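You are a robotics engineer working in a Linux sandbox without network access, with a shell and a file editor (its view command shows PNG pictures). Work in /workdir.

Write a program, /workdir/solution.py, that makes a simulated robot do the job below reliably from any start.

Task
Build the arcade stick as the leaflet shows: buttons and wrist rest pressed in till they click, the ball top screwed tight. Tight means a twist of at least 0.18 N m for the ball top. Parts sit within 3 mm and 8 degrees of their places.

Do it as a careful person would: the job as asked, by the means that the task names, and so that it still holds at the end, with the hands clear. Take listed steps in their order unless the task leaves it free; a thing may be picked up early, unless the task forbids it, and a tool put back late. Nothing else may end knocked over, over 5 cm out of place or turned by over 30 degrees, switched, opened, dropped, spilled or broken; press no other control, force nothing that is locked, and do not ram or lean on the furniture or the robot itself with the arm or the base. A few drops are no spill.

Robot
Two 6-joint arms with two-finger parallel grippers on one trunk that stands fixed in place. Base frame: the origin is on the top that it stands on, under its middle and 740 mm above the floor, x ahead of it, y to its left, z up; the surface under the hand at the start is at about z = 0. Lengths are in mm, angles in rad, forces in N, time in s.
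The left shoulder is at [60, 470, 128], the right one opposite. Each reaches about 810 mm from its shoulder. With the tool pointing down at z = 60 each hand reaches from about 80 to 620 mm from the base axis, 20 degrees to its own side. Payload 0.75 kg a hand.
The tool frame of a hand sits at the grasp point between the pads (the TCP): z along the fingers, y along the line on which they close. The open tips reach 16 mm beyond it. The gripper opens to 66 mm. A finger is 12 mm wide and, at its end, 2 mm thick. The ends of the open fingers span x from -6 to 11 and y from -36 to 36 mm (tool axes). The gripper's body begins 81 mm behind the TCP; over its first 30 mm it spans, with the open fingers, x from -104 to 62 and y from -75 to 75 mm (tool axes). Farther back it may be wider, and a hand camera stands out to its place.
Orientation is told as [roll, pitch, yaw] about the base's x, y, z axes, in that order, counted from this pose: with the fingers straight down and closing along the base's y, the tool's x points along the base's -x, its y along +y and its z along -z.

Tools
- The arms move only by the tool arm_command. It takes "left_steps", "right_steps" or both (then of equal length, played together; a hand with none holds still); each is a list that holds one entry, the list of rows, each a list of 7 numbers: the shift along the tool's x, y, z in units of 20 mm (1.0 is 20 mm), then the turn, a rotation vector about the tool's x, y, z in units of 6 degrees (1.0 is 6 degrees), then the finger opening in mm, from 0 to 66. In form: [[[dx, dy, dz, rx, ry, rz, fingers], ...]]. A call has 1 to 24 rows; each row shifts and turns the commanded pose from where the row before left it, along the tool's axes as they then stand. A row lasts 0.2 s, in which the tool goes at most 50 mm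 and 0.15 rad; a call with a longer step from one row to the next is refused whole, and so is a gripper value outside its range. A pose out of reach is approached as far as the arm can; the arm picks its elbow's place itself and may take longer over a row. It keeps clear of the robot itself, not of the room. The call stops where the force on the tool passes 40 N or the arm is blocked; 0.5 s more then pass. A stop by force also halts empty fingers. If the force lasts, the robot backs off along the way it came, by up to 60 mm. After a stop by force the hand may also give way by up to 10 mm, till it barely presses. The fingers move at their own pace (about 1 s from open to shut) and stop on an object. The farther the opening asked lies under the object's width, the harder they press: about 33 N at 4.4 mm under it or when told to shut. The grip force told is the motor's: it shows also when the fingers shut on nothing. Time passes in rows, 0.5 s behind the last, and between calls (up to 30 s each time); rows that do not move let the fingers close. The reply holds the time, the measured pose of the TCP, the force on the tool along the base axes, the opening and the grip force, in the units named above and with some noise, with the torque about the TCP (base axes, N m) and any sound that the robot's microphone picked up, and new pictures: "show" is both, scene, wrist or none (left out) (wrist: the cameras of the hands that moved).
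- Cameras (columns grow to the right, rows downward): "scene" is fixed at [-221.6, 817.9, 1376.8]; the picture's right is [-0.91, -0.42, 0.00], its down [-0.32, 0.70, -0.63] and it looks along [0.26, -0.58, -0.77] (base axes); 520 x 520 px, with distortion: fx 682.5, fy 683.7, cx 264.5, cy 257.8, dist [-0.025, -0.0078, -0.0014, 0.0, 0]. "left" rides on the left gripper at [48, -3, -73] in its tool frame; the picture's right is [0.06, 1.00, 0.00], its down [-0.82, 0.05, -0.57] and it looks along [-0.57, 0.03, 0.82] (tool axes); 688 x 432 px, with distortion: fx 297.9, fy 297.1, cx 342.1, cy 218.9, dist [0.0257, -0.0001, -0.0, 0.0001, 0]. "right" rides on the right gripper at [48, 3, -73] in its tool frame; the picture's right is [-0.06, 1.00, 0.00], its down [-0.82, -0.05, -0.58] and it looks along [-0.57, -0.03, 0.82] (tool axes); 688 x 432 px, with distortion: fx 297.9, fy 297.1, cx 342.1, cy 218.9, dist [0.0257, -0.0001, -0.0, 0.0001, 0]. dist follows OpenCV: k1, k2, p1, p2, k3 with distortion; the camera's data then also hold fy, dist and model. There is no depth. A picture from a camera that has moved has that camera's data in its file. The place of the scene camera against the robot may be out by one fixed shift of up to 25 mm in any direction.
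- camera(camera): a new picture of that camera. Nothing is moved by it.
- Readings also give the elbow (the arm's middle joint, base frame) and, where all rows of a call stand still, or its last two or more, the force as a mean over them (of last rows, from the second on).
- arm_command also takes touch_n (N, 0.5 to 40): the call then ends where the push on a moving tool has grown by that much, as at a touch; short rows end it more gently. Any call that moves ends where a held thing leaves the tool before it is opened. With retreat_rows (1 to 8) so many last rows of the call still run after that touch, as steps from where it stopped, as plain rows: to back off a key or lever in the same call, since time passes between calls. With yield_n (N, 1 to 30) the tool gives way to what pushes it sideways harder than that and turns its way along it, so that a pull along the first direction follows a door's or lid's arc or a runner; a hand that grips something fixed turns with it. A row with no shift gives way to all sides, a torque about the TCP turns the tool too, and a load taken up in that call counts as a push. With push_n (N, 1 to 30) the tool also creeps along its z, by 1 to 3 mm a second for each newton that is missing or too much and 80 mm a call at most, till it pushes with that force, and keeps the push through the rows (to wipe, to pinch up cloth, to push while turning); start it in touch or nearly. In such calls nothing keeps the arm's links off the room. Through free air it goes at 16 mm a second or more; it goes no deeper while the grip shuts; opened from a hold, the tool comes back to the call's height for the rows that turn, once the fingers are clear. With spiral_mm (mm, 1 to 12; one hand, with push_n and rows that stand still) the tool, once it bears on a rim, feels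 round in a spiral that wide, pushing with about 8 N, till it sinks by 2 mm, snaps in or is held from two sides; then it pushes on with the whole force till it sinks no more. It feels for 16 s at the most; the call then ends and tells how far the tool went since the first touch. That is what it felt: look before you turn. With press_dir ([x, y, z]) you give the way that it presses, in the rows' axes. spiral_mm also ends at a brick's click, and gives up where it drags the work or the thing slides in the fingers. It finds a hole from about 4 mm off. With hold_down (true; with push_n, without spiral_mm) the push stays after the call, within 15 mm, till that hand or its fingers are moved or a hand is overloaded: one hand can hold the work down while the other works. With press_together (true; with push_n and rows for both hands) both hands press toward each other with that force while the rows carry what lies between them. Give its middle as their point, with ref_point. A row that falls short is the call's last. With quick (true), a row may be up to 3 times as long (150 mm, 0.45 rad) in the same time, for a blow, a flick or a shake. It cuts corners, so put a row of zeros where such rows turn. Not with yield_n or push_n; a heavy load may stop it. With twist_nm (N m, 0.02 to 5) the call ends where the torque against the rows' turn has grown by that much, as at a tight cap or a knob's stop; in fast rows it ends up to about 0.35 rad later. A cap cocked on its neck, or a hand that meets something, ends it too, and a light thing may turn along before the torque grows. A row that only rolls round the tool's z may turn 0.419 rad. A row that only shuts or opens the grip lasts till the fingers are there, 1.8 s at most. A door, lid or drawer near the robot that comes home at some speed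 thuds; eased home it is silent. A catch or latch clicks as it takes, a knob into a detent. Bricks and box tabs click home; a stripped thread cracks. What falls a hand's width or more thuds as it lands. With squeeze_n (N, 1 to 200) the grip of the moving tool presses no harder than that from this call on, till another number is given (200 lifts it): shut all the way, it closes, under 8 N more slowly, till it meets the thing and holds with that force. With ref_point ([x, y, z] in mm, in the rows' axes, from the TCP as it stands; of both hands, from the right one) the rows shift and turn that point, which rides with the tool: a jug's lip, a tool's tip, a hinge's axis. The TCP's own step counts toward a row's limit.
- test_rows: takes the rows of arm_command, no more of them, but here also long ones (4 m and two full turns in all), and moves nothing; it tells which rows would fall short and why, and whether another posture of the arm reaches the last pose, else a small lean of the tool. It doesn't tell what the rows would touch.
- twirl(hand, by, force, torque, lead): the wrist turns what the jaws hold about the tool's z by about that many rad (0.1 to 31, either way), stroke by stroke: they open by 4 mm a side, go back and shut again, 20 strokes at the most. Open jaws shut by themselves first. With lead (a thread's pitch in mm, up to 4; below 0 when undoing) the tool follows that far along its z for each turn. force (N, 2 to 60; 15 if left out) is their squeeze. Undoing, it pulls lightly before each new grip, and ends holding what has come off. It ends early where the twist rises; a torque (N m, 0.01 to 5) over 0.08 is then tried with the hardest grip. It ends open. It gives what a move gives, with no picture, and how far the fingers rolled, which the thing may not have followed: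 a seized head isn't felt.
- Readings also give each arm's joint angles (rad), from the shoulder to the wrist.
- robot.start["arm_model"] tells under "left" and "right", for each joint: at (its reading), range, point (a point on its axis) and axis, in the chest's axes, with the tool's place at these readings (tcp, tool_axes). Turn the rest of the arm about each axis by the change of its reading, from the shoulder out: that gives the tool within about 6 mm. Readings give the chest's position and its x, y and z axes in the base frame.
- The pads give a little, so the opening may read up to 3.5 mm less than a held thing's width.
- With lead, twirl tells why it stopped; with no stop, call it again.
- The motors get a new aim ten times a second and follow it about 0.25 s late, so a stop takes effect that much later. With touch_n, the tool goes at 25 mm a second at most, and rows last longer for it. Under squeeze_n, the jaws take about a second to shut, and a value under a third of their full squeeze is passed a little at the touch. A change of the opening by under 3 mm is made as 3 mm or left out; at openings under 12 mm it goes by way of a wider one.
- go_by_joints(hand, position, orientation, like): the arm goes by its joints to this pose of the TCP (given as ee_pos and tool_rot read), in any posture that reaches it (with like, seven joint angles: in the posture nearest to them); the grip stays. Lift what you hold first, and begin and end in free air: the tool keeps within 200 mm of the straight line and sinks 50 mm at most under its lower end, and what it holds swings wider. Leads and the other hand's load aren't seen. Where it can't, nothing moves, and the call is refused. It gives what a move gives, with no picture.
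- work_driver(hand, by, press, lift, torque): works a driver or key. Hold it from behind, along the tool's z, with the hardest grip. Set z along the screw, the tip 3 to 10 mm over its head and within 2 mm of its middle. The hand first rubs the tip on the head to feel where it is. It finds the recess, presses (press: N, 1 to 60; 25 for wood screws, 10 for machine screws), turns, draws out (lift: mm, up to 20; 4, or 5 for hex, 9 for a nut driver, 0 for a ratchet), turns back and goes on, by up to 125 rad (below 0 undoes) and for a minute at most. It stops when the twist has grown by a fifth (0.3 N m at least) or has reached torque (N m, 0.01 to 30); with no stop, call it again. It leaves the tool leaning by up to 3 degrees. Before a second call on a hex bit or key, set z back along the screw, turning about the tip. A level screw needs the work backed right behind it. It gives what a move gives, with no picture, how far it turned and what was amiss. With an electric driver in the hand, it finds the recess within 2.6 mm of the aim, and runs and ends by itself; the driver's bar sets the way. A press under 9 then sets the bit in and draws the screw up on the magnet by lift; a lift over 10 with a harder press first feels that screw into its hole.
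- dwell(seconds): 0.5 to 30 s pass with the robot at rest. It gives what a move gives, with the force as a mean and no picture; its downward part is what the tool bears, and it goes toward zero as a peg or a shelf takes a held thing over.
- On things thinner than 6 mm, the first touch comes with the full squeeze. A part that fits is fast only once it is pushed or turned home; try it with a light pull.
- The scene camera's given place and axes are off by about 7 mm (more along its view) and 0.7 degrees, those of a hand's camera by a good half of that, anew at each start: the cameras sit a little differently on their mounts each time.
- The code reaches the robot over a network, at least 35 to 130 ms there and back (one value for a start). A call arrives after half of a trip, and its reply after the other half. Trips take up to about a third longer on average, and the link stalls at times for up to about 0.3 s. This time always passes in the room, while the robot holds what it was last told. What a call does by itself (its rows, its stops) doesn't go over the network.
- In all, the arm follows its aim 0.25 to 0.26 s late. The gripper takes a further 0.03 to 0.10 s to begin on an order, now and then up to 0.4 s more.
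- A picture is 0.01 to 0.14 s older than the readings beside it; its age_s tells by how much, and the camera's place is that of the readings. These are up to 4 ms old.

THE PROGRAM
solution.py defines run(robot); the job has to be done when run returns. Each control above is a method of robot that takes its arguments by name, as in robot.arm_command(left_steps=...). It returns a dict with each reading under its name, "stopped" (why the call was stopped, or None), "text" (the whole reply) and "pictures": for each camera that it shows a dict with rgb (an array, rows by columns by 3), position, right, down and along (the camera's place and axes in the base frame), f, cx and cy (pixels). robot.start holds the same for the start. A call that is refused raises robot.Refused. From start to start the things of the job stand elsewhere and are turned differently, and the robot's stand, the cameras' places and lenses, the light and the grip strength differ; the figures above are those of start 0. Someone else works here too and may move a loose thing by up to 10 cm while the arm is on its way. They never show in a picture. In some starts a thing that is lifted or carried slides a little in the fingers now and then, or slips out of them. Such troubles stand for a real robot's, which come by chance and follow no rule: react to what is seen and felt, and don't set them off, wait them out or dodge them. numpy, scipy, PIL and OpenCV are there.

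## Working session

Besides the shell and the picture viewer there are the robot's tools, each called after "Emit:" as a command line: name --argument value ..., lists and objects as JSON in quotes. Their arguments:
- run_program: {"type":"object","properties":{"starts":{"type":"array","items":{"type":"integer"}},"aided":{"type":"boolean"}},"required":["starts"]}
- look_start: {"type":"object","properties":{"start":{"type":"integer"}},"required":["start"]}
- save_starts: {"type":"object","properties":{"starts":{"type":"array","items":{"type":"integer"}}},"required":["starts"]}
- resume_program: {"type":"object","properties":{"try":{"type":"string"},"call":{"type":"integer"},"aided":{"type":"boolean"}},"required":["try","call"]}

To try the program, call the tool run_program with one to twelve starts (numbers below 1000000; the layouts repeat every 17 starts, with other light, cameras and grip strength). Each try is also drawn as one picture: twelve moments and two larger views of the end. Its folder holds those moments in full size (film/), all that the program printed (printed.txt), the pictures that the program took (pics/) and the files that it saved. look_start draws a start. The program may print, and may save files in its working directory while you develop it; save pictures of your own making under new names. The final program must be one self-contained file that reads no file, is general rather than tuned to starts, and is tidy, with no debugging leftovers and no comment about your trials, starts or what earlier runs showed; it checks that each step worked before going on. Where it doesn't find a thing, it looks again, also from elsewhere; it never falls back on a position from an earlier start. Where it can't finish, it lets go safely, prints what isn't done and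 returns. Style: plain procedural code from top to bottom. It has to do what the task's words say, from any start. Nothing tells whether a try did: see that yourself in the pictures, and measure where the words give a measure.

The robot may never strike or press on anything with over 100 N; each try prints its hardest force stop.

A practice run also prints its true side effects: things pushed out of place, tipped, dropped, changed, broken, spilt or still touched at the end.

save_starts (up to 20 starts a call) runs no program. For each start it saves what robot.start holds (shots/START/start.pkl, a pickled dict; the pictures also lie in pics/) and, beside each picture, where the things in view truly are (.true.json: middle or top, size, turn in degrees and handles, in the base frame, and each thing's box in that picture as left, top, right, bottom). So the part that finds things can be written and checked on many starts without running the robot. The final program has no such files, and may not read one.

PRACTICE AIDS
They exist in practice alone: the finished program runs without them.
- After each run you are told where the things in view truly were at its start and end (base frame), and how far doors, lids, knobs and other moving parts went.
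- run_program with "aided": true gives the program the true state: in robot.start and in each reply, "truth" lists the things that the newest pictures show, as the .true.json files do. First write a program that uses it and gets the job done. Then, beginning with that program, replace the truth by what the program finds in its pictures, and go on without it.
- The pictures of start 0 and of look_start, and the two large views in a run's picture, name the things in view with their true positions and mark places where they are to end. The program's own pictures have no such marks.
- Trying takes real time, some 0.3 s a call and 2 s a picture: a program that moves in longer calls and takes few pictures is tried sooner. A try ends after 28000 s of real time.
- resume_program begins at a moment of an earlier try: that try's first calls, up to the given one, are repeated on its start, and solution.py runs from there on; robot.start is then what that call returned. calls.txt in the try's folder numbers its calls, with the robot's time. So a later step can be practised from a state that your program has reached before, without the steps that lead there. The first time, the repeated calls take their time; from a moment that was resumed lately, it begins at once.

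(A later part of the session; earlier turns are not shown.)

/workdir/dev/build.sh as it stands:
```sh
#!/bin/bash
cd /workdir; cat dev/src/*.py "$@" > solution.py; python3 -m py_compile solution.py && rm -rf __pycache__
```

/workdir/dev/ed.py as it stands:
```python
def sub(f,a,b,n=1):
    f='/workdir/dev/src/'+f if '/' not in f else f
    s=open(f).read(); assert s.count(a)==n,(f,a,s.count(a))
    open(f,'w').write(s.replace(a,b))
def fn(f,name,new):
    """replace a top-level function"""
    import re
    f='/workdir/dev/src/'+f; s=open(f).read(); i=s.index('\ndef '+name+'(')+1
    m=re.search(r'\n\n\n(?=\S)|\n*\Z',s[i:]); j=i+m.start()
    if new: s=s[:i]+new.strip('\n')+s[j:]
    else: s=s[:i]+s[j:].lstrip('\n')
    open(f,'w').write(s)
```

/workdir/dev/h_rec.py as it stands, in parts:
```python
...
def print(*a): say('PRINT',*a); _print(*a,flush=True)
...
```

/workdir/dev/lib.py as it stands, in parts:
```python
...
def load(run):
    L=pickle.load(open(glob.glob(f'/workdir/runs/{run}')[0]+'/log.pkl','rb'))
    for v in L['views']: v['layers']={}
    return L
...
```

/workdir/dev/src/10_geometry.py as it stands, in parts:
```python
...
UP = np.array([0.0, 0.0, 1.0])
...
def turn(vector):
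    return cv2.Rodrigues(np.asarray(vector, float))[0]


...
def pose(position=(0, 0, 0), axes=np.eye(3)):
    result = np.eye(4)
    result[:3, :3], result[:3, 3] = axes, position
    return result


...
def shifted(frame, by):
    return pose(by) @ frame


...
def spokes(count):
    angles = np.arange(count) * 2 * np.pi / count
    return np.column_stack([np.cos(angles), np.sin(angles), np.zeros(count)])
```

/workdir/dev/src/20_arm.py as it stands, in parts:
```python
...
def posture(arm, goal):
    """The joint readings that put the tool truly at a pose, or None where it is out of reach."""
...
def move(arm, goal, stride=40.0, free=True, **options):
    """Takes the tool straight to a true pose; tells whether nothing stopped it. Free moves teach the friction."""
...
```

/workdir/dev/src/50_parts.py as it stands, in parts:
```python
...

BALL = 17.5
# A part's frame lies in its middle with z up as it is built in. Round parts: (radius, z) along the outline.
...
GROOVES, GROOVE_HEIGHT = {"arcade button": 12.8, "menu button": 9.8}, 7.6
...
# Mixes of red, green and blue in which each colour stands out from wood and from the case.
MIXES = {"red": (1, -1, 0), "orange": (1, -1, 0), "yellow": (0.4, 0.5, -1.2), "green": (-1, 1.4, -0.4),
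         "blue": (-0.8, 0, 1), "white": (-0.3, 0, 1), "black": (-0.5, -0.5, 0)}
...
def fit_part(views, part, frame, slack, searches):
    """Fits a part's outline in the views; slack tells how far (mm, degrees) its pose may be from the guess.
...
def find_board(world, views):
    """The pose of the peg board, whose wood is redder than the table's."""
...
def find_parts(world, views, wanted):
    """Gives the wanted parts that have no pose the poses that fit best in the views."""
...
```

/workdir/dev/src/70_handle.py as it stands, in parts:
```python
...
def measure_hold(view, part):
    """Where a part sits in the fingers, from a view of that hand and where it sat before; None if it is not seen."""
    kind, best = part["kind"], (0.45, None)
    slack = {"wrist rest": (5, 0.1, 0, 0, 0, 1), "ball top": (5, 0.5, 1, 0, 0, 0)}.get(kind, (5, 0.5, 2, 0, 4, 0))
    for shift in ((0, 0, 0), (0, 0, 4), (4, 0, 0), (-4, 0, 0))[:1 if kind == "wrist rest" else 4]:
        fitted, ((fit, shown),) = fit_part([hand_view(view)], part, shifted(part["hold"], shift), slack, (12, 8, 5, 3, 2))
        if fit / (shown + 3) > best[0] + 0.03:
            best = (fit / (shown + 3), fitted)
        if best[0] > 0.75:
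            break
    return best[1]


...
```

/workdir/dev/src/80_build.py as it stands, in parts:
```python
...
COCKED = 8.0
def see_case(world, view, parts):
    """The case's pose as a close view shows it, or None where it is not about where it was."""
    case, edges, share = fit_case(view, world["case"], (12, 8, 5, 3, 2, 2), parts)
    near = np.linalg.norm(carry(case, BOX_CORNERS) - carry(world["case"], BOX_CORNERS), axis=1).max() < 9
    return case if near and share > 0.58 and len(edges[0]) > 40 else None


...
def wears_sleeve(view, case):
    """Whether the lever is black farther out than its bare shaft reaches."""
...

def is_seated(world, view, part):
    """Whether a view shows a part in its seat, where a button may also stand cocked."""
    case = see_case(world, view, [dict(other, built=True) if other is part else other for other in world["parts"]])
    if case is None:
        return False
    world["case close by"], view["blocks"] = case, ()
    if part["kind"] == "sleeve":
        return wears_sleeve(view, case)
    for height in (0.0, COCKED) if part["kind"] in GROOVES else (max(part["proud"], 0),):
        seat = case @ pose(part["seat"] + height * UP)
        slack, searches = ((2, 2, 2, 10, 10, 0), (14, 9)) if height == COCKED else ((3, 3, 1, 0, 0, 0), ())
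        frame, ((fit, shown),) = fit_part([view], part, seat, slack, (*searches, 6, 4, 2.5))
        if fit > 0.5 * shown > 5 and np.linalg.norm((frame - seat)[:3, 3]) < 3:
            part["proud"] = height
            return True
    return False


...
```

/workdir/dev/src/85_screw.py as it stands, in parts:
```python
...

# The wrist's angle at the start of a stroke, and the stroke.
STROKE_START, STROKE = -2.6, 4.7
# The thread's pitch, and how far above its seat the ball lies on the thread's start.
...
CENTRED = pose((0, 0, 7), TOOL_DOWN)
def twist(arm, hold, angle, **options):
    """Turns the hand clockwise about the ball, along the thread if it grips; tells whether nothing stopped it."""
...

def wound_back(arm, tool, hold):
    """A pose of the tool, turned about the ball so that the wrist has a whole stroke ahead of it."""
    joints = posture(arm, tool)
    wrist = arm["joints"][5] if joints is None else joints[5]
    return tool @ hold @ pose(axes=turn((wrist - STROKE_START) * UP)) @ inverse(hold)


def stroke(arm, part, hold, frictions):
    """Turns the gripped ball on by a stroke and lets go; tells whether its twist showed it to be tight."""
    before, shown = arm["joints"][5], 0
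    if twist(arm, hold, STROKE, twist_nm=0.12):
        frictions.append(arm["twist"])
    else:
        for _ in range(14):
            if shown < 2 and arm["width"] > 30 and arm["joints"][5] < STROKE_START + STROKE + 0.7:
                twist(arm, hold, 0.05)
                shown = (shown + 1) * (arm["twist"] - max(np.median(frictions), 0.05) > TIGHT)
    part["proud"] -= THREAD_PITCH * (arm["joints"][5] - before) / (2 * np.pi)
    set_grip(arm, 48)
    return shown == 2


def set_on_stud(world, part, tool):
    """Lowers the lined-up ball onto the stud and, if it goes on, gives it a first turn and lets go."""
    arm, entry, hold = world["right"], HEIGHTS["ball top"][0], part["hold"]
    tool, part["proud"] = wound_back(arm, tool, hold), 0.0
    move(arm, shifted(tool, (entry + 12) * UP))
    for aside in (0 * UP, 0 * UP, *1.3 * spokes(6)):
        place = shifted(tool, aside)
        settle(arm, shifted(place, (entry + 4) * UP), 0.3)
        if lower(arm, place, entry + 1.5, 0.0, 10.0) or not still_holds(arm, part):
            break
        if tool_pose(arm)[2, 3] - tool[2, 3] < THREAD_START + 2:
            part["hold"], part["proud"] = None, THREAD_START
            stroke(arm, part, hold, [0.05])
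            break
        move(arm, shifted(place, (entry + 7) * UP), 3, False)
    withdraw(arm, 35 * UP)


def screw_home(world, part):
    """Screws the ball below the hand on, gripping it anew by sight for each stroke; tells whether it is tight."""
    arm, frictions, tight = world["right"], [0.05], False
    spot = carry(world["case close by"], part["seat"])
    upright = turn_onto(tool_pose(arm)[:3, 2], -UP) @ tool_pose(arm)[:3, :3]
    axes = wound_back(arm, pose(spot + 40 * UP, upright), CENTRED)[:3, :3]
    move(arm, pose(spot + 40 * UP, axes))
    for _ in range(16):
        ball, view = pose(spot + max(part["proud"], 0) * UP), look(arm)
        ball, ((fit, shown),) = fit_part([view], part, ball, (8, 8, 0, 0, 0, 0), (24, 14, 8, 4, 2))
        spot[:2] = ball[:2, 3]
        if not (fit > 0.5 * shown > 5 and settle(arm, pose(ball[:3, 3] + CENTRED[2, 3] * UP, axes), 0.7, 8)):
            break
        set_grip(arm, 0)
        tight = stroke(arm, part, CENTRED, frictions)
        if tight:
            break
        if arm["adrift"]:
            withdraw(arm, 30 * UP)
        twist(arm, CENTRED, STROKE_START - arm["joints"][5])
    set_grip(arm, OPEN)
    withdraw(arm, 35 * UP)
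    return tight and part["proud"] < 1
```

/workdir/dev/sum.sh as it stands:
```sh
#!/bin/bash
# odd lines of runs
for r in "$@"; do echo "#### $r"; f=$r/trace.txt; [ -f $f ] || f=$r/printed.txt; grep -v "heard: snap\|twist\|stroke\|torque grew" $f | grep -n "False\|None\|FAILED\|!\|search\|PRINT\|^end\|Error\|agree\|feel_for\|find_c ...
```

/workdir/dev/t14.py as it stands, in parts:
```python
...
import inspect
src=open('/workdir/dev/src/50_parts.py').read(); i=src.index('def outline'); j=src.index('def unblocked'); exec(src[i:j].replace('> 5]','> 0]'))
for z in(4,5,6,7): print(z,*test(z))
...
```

```bash
cd /workdir; cat > /tmp/e.py <<'E'
exec(open('dev/ed.py').read())
sub('50_parts.py','BALL = 17.5','BALL = 17.2')
sub('50_parts.py','"red": (1, -1, 0)','"red": (0.75, -1, 0)')
sub('70_handle.py','"ball top": (5, 0.5, 1, 0, 0, 0)','"ball top": (5, 0.5, 2, 0, 0, 0)')
fn('80_build.py','is_seated','''
def is_seated(world, view, part):
    """Whether a view shows a part in its seat, where a button may also stand cocked."""
    case = see_case(world, view, [dict(other, built=True) if other is part else other for other in world["parts"]])
    if case is None:
        return False
    world["case close by"], view["blocks"], best = case, (), 0.4
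    if part["kind"] == "sleeve":
        return wears_sleeve(view, case)
    for height in (0.0, COCKED) if part["kind"] in GROOVES else (max(part["proud"], 0),):
        seat = case @ pose(part["seat"] + height * UP)
        slack, searches = ((2, 2, 2, 10, 10, 0), (14, 9)) if height == COCKED else ((3, 3, 1, 0, 0, 0), ())
        frame, ((fit, shown),) = fit_part([view], part, seat, slack, (*searches, 6, 4, 2.5))
        if shown > 10 and best < min(fit / shown, 0.5) and np.linalg.norm((frame - seat)[:3, 3]) < 3:
            part["proud"], best = height, fit / shown
    return best > 0.4
''')
sub('85_screw.py','''# The wrist's angle at the start of a stroke, and the stroke.
STROKE_START, STROKE = -2.6, 4.7''','''# The wrist's angles at the start and at the end of a stroke.
STROKE_START, STROKE_END = -2.6, 2.1''')
fn('85_screw.py','wound_back','')
sub('85_screw.py','if twist(arm, hold, STROKE, twist_nm=0.12):','if twist(arm, hold, max(STROKE_END - before, 0.1), twist_nm=0.12):')
sub('85_screw.py','STROKE_START + STROKE + 0.7','STROKE_END + 0.7')
sub('85_screw.py','''    tool, part["proud"] = wound_back(arm, tool, hold), 0.0
    move(arm, shifted(tool, (entry + 12) * UP))
    for aside in (0 * UP, 0 * UP, *1.3 * spokes(6)):''','''    part["proud"] = 0.0
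    move(arm, shifted(tool, (entry + 12) * UP))
    for aside in (0 * UP, 0 * UP, *1.4 * spokes(4)):''')
sub('85_screw.py','''    axes = wound_back(arm, pose(spot + 40 * UP, upright), CENTRED)[:3, :3]
''','''    joints = posture(arm, pose(spot + 40 * UP, upright))
    axes = turn(((arm["joints"] if joints is None else joints)[5] - STROKE_START) * UP) @ upright
''')
E
cp -r dev/src /tmp/src_old; python3 /tmp/e.py
cat > dev/t24.py <<'E'
# regression of find_parts on recorded surveys
exec(open('/workdir/dev/lib.py').read())
if os.environ.get('SRC'): exec(''.join(open(f).read() for f in sorted(glob.glob(os.environ['SRC']+'/*.py'))))
for d in sorted(sum([glob.glob(f'runs/{p}*/log.pkl') for p in sys.argv[1:]],[])):
    r=d.split('/')[1]
    if not os.path.exists(f'runs/{r}/state0.pkl'): continue
    L=load(r); W,c=pickle.load(open(f'runs/{r}/state0.pkl','rb')); V=[v for v in L['views'] if v['call']<=c][-17:]
    T={}
    for v in V:
        for t in v['truth']: T[(t['name'],*np.round(np.array(t['centre'][:2])/12))]=t
    ct=[t for t in T.values() if 'case' in t['name']][-1]; sh=np.r_[W['case'][:2,3]-ct['centre'][:2],0]
    for p in W['parts']: p['frame']=None; p.setdefault('proud',0.)
    W['board']=find_board(W,V); find_parts(W,V,W['parts']); out=[]
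    for p in W['parts']:
        if p['frame'] is None: out.append(p['name']+' MISSING'); continue
        C=np.array([t['centre'] for t in T.values() if p['kind'] in t['name']] or [[0,0,0]]); e=p['frame'][:3,3]-sh-C; e=e[np.linalg.norm(e,axis=1).argmin()]
        if np.linalg.norm(e)>6 or p['kind']=='ball top': out.append(f"{p['name']} {e}")
    print(r,'; '.join(out),flush=True)
E
(SRC=/tmp/src_old python3 dev/t24.py 031 036 040 041 > /tmp/old.txt 2>&1 &) ; python3 dev/t24.py 031 036 040 041 > /tmp/new.txt 2>&1; sleep 15; paste -d'\n' /tmp/old.txt /tmp/new.txt
```

```text
031_start102 ball top [ 0.   0.8 -0.9]
031_start102 ball top [-0.3  1.1 -0.1]
031_start103 ball top [-0.7  0.4  0. ]
031_start103 ball top [-0.9  0.2  0.6]
031_start106 ball top [-0.5  0.4  0. ]
031_start106 ball top [-0.6  0.3  0.5]
031_start107 ball top [ 5.4  1.  -0.9]
031_start107 ball top [ 5.2  1.4 -0.1]
031_start108 sleeve [-5.6  2.4  0. ]; dust disc [-6.   1.3  0.6]; ball top [-4.9 -3.5 -0.3]
031_start108 sleeve [-5.6  2.4  0. ]; dust disc [-6.   1.3  0.6]; ball top [-5.2 -3.5  0.3]
031_start111 ball top [-0.5 -4.2 -1.9]
031_start111 ball top [-0.5 -2.7 -1.7]
036_start120 ball top [-0.6  0.5  0.2]
036_start120 ball top [-0.5  0.3  0.7]
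036_start121 ball top [ 1.1 -0.9 -0.3]
036_start121 ball top [-0.6 -1.2 -0.8]
036_start127 blue arcade button [4.5 4.3 1.6]; yellow arcade button [ 2.2 -5.8 -0.2]; sleeve MISSING; ball top MISSING
036_start127 blue arcade button [4.5 4.3 1.6]; yellow arcade button [ 2.2 -5.8 -0.2]; sleeve MISSING; ball top [-5.4 -2.2  0.2]
036_start132 ball top [ 1.1 -0.9 -0.4]
036_start132 ball top [ 1.  -1.2 -0.1]
036_start133 yellow arcade button [ 5.7 -4.3 -0.6]; ball top [-4.6 -0.   0.7]
036_start133 yellow arcade button [ 5.7 -4.3 -0.6]; ball top [-5.   0.5  1.5]
036_start135 blue arcade button [-6.1  1.9  1.1]; yellow arcade button [-6.  -1.9 -0.4]; ball top [ 1.2 -1.4  0.2]
036_start135 blue arcade button [-6.1  1.9  1.1]; yellow arcade button [-6.  -1.9 -0.4]; ball top [ 1.4 -1.5  0.5]
040_start138 dust disc [ 2.3 -2.6 -9.7]; ball top [-0.9 -0.9 -1. ]
040_start138 dust disc [ 2.3 -2.6 -9.7]; ball top [-1.3 -0.9 -1. ]
040_start139 ball top [-1.  1. -2.]
040_start139 ball top [ 0.1  1.4 -1.9]
040_start141 ball top [ 4.2  0.5 -1. ]
040_start141 ball top [ 4.3  0.9 -0.3]
040_start143 ball top [-0.5 -1.9 -0.5]
040_start143 ball top [-0.1 -2.2 -0.2]
041_start144 blue arcade button [6.  3.6 1.8]; yellow arcade button [ 1.5 -8.2  1. ]; sleeve MISSING; ball top MISSING
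041_start144 blue arcade button [6.  3.6 1.8]; yellow arcade button [ 1.5 -8.2  1. ]; sleeve MISSING; ball top [-6.  -3.1 -0.9]
041_start147 ball top [-0.1 -1.2 -0.4]
041_start147 ball top [-0.2 -0.9  0.1]
041_start148 ball top [ 0.9  1.1 -1.2]
041_start148 ball top [ 0.8  1.2 -0.6]
041_start151 dust disc [ 2.5 -3.3 -9.6]; ball top [-1.4 -0.9 -1.3]
041_start151 dust disc [ 2.5 -3.3 -9.6]; ball top [-1.6 -0.5 -0.7]
```

```bash
cd /workdir; dev/build.sh dev/h_rec.py
```

```text
(no output)
```

Emit:
run_program --starts '[153,162,163,166]' --aided true

```text
start 153: the program ran to its end; ended at 837 s after 535 calls; force stops 0; side effects: none; picture: runs/042_start153/film.png
truly, at the start (base frame, mm): arcade stick case middle [154.0, -208.0, 44.0], turned -175.0 degrees; lever sleeve middle [217.0, -345.0, 13.0], turned -124.0 degrees; dust disc middle [227.0, -411.0, 28.0], turned -95.0 degrees; arcade button middle [237.0, 27.0, 12.0], turned -152.0 degrees; arcade button middle [96.0, 42.0, 12.0], turned 152.0 degrees; arcade button middle [99.0, -18.0, 12.0], turned 147.0 degrees; arcade button middle [232.0, -61.0, 12.0], turned 74.0 degrees; arcade button middle [471.0, 121.0, 12.0], turned 149.0 degrees; arcade button middle [419.0, 34.0, 12.0], turned 85.0 degrees; menu button middle [164.0, 101.0, 12.0], turned 168.0 degrees; menu button middle [321.0, 58.0, 12.0], turned 38.0 degrees; wrist rest middle [369.0, -233.0, 8.0], turned -88.0 degrees; ball top middle [341.0, -110.0, 16.0], turned 38.0 degrees; solid state drive middle [275.0, 182.0, 54.0], turned -90.0 degrees; solid state drive middle [275.0, 225.0, 54.0], turned -90.0 degrees; processor middle [190.0, 205.0, 28.0], turned -90.0 degrees
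truly, at the end (base frame, mm): arcade stick case middle [154.0, -209.0, 44.0], turned -175.0 degrees; lever sleeve middle [232.0, -211.0, 63.0], turned -33.0 degrees; dust disc middle [232.0, -210.0, 51.0], turned -53.0 degrees; arcade button middle [105.0, -205.0, 46.0], turned -139.0 degrees; arcade button middle [103.0, -243.0, 46.0], turned 138.0 degrees; arcade button middle [138.0, -188.0, 46.0], turned -125.0 degrees; arcade button middle [66.0, -246.0, 46.0], turned 40.0 degrees; arcade button middle [135.0, -227.0, 46.0], turned -4.0 degrees; arcade button middle [68.0, -208.0, 46.0], turned 70.0 degrees; menu button middle [204.0, -272.0, 46.0], turned 160.0 degrees; menu button middle [167.0, -275.0, 46.0], turned 40.0 degrees; wrist rest middle [149.0, -143.0, 54.0], turned -175.0 degrees; ball top middle [233.0, -211.0, 95.0], turned 27.0 degrees; memory bar middle [235.0, 355.0, 31.0], turned -90.0 degrees; memory bar middle [235.0, 315.0, 31.0], turned -90.0 degrees; peg holder middle [225.0, -412.0, 17.0], turned -95.0 degrees
Stopped: the ball top could not be screwed tight. Not built in: ball top.

start 162: the program ran to its end; ended at 909 s after 600 calls; force stops 0; side effects: none; picture: runs/042_start162/film.png
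truly, at the start (base frame, mm): arcade stick case middle [289.0, -146.0, 44.0], turned 86.0 degrees; lever sleeve middle [400.0, -393.0, 13.0], turned 177.0 degrees; dust disc middle [201.0, -343.0, 28.0], turned -94.0 degrees; arcade button middle [225.0, 41.0, 12.0], turned -65.0 degrees; arcade button middle [90.0, 30.0, 12.0], turned 45.0 degrees; arcade button middle [104.0, -156.0, 12.0], turned 25.0 degrees; arcade button middle [178.0, 104.0, 12.0], turned 100.0 degrees; arcade button middle [368.0, 87.0, 12.0], turned 7.0 degrees; arcade button middle [150.0, -59.0, 12.0], turned -86.0 degrees; menu button middle [437.0, 73.0, 12.0], turned -174.0 degrees; menu button middle [440.0, 119.0, 12.0], turned 171.0 degrees; wrist rest middle [452.0, -182.0, 8.0], turned -92.0 degrees; ball top middle [469.0, -312.0, 17.0], turned -105.0 degrees; solid state drive middle [325.0, 232.0, 54.0], turned -90.0 degrees; solid state drive middle [325.0, 275.0, 54.0], turned -90.0 degrees; peg holder middle [201.0, -343.0, 17.0], turned -94.0 degrees
truly, at the end (base frame, mm): arcade stick case middle [289.0, -146.0, 44.0], turned 86.0 degrees; lever sleeve middle [275.0, -223.0, 63.0], turned -131.0 degrees; dust disc middle [274.0, -224.0, 51.0], turned -50.0 degrees; arcade button middle [274.0, -125.0, 46.0], turned -110.0 degrees; arcade button middle [303.0, -61.0, 46.0], turned 152.0 degrees; arcade button middle [265.0, -53.0, 46.0], turned -127.0 degrees; arcade button middle [312.0, -134.0, 46.0], turned 11.0 degrees; arcade button middle [300.0, -98.0, 46.0], turned -101.0 degrees; arcade button middle [263.0, -90.0, 46.0], turned -130.0 degrees; menu button middle [218.0, -186.0, 46.0], turned -175.0 degrees; menu button middle [221.0, -149.0, 46.0],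 turned -146.0 degrees; wrist rest middle [354.0, -151.0, 54.0], turned 86.0 degrees; ball top middle [275.0, -223.0, 93.0], turned 4.0 degrees; memory bar middle [285.0, 405.0, 31.0], turned -90.0 degrees; memory bar middle [285.0, 365.0, 31.0], turned -90.0 degrees; thumb nut middle [277.0, 318.0, 29.0], turned -90.0 degrees
The arcade stick is built.

start 163: the program ran to its end; ended at 1092 s after 692 calls; force stops 0; side effects: none; picture: runs/042_start163/film.png
truly, at the start (base frame, mm): arcade stick case middle [233.0, -146.0, 44.0], turned 6.0 degrees; lever sleeve middle [245.0, -308.0, 13.0], turned -74.0 degrees; dust disc middle [293.0, -384.0, 28.0], turned -90.0 degrees; arcade button middle [359.0, 54.0, 12.0], turned 6.0 degrees; arcade button middle [93.0, 71.0, 12.0], turned -75.0 degrees; arcade button middle [419.0, 131.0, 12.0], turned 67.0 degrees; arcade button middle [459.0, -24.0, 12.0], turned -54.0 degrees; arcade button middle [191.0, 94.0, 12.0], turned -69.0 degrees; arcade button middle [341.0, 137.0, 12.0], turned -103.0 degrees; menu button middle [278.0, 60.0, 12.0], turned 104.0 degrees; menu button middle [488.0, 179.0, 12.0], turned -97.0 degrees; wrist rest middle [455.0, -173.0, 8.0], turned -91.0 degrees; ball top middle [482.0, -288.0, 16.0], turned -18.0 degrees; solid state drive middle [325.0, 232.0, 54.0], turned -90.0 degrees; peg holder middle [293.0, -384.0, 17.0], turned -90.0 degrees; solid state drive middle [325.0, 275.0, 54.0], turned -90.0 degrees
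truly, at the end (base frame, mm): arcade stick case middle [232.0, -147.0, 44.0], turned 7.0 degrees; lever sleeve middle [154.0, -149.0, 63.0], turned -51.0 degrees; dust disc middle [154.0, -149.0, 51.0], turned -61.0 degrees; arcade button middle [250.0, -129.0, 46.0], turned 35.0 degrees; arcade button middle [318.0, -145.0, 46.0], turned -57.0 degrees; arcade button middle [319.0, -107.0, 46.0], turned 169.0 degrees; arcade button middle [248.0, -168.0, 46.0], turned -28.0 degrees; arcade button middle [282.0, -150.0, 46.0], turned 3.0 degrees; arcade button middle [282.0, -111.0, 46.0], turned 63.0 degrees; menu button middle [180.0, -86.0, 46.0], turned 26.0 degrees; menu button middle [216.0, -82.0, 46.0], turned 176.0 degrees; wrist rest middle [240.0, -213.0, 54.0], turned 7.0 degrees; ball top middle [154.0, -148.0, 93.0], turned 112.0 degrees; memory bar middle [285.0, 405.0, 31.0], turned -90.0 degrees; memory bar middle [285.0, 365.0, 31.0], turned -90.0 degrees; thumb nut middle [277.0, 318.0, 29.0], turned -90.0 degrees
The arcade stick is built.

start 166: the program ran to its end; ended at 1082 s after 688 calls; force stops 0; side effects: none; picture: runs/042_start166/film.png
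truly, at the start (base frame, mm): arcade stick case middle [320.0, -164.0, 44.0], turned -91.0 degrees; lever sleeve middle [140.0, -302.0, 13.0], turned -141.0 degrees; dust disc middle [361.0, -377.0, 28.0], turned -108.0 degrees; arcade button middle [469.0, 75.0, 12.0], turned 67.0 degrees; arcade button middle [342.0, 66.0, 12.0], turned -96.0 degrees; arcade button middle [170.0, -136.0, 12.0], turned -159.0 degrees; arcade button middle [456.0, 5.0, 12.0], turned 75.0 degrees; arcade button middle [199.0, 26.0, 12.0], turned -104.0 degrees; arcade button middle [282.0, 16.0, 12.0], turned -17.0 degrees; menu button middle [99.0, 135.0, 12.0], turned 68.0 degrees; menu button middle [518.0, 164.0, 12.0], turned 127.0 degrees; wrist rest middle [457.0, -146.0, 8.0], turned -92.0 degrees; ball top middle [172.0, -244.0, 16.0], turned -23.0 degrees; solid state drive middle [325.0, 232.0, 54.0], turned -90.0 degrees; solid state drive middle [325.0, 275.0, 54.0], turned -90.0 degrees; processor middle [240.0, 255.0, 28.0], turned -90.0 degrees
truly, at the end (base frame, mm): arcade stick case middle [320.0, -164.0, 44.0], turned -91.0 degrees; lever sleeve middle [140.0, -302.0, 13.0], turned -141.0 degrees; dust disc middle [361.0, -377.0, 28.0], turned -108.0 degrees; arcade button middle [336.0, -184.0, 46.0], turned 49.0 degrees; arcade button middle [311.0, -250.0, 46.0], turned -110.0 degrees; arcade button middle [348.0, -256.0, 46.0], turned -139.0 degrees; arcade button middle [298.0, -178.0, 46.0], turned 48.0 degrees; arcade button middle [311.0, -213.0, 46.0], turned -118.0 degrees; arcade button middle [349.0, -219.0, 46.0], turned -28.0 degrees; menu button middle [388.0, -120.0, 46.0], turned 6.0 degrees; menu button middle [387.0, -157.0, 46.0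], turned 161.0 degrees; wrist rest middle [254.0, -166.0, 56.0], turned -91.0 degrees; ball top middle [172.0, -244.0, 16.0], turned -23.0 degrees; memory bar middle [285.0, 405.0, 31.0], turned -90.0 degrees; memory bar middle [285.0, 365.0, 31.0], turned -90.0 degrees; thumb nut middle [277.0, 318.0, 29.0], turned -90.0 degrees
Stopped: the wrist rest was not found. Not built in: wrist rest, sleeve, dust disc, ball top.
```

```bash
cd /workdir; N=22 dev/sum.sh runs/042_*
```

```text
#### runs/042_start153
58: 201/v31 pick False w53.3 None
60: 205/v33 look_closely None
61: 205/v33 pick False w66.1 None
63: 209/v35 search [308.2 -38.2  12.3]z[0.0, 0.0, 1.0]
117: 362/v49 lower False [-1.2 -0.1  2.9 -0.  -0.   0.2] F[-2.3 -1.5 14.1]
141: 436/v55 lower False [ 0.8  0.1 27.4  0.1 -0.2 -0.3] F[-1.1 -2.7  7.1]
142:   ! 437 arm_command stopped in row 2 (right hand): it sank and bears again, or is held from two sides; the commanded pose is now the measured one
143: 437/v55 feel_for_seat [ 233.5 -203.2   67.1] F[ 0.2 -0.8  7.7] w34.0 the right tool went since the first touch: [-1.1, 0.4, -23.4] stopped in row 2 (right hand): it 
161: 474/v62 lower False [ 0.6 -0.2  6.7  0.   0.1 -0.1] F[-1.6 -2.7 13.4]
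165: 500/v66 screw_home False
168: 528/v71 screw_home False
169:PRINT Stopped: the ball top could not be screwed tight. Not built in: ball top.
170:end 535 836.9 386
#### runs/042_start162
108: 353/v44 see_case None
135: 448/v51 lower False [-0.1  1.  26.4  0.2 -0.1  0.1] F[-1.   0.4  8. ]
136: 449/v51 feel_for_seat [ 274.8 -216.    66.6] F[-1.4 -1.1  8.6] w36.7 the right tool went since the first touch: [-1.0, -1.5, -22.3]
145: 456/v53 pick False w65.7 None
160: 487/v57 lower False [ 0.   0.5  1.9 -0.2 -0.3  0.1] F[-1.9  0.4  9.6]
173: 521/v63 lower False [-0.4 -0.4  5.9  0.2 -0.1  0. ] F[-6.3 -6.6 21. ]
179:PRINT The arcade stick is built.
180:end 600 908.8 436
#### runs/042_start163
114: 382/v46 see_case None
117: 393/v47 lower False [ 0.1  1.3  2.6  0.1 -0.1  0.1] F[-0.9 -1.7 15.4]
159: 516/v60 lower False [-1.  -0.3  8.2 -0.4  0.   0.1] F[-3.1 -4.5 13.4]
160: 523/v60 lower False [ 0.5  1.5 12.6  0.4 -0.2  0. ] F[-1.1 -3.3 13.8]
161: 533/v60 lower False [ 1.   1.8 11.7  0.6 -0.3  0.2] F[-0.7 -0.9 13.6]
162: 540/v60 lower False [ 1.1  0.  10.9  0.   0.2  0.1] F[-1.7 -6.3  7. ]
163: 552/v60 lower False [ 0.7 -0.4  8.   0.  -0.  -0.1] F[-0.1 -2.7 15. ]
164: 564/v60 lower False [-0.9  0.5  8.   0.1  0.   0. ] F[-3.5 -3.6 14.7]
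165: 566/v60 install False
168: 571/v61 lower False [-0.8 -0.5  1.  -0.2 -0.  -0.1] F[-0.2 -1.6  6.3]
181: 605/v67 lower False [-0.2 -0.3  6.1 -0.3  0.3 -0. ] F[-2.8 -6.7 14.2]
187:PRINT The arcade stick is built.
188:end 692 1092.2 495
#### runs/042_start166
64: 247/v33 pick False w53.2 None
66: 253/v35 look_closely None
67: 253/v35 pick False w65.9 None
69: 258/v37 search [ 184.1 -191.6   12.2]z[0.0, 0.0, 1.0]
128: 440/v52 press False
131: 454/v53 press False
132: 454/v53 make_fast False
139: 558/v99 search [ 245.3 -150.2    8. ]z[0.0, 0.0, 1.0]
140: 558/v99 plan_grasp None
148:PRINT Stopped: the wrist rest was not found. Not built in: wrist rest, sleeve, dust disc, ball top.
149:end 688 1081.9 515
```

```bash
cd /workdir; ls; ls dev dev/src; wc -l dev/src/*
```

```text
dev
pics
runs
shots
solution.py
start0
dev:
ball.pkl
base.py
build.sh
cal1.py
cal2.py
cal3.py
cal4.py
cal5.py
cal6.py
cal7.py
cal8.py
ed.py
h_rec.py
h_survey.py
h_x.py
h_y.py
held.pkl
lib.py
mont.py
plain_035.py
res.sh
sol_024.py
src
sum.sh
t1.py
t10.py
t11.py
t12.py
t13.py
t14.py
t15.py
t16.py
t17.py
t18.py
t19.py
t2.py
t20.py
t21.py
t22.py
t23.py
t24.py
t3.py
t4.py
t5.py
t6.py
t7.py
t8.py
t9.py
t_find.py

dev/src:
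10_geometry.py
20_arm.py
30_camera.py
40_case.py
50_parts.py
55_room.py
60_survey.py
70_handle.py
75_ball.py
80_build.py
85_screw.py
90_run.py
    98 dev/src/10_geometry.py
   248 dev/src/20_arm.py
   162 dev/src/30_camera.py
   172 dev/src/40_case.py
   394 dev/src/50_parts.py
   136 dev/src/55_room.py
   201 dev/src/60_survey.py
   308 dev/src/70_handle.py
    57 dev/src/75_ball.py
   161 dev/src/80_build.py
    80 dev/src/85_screw.py
    95 dev/src/90_run.py
  2112 total
```

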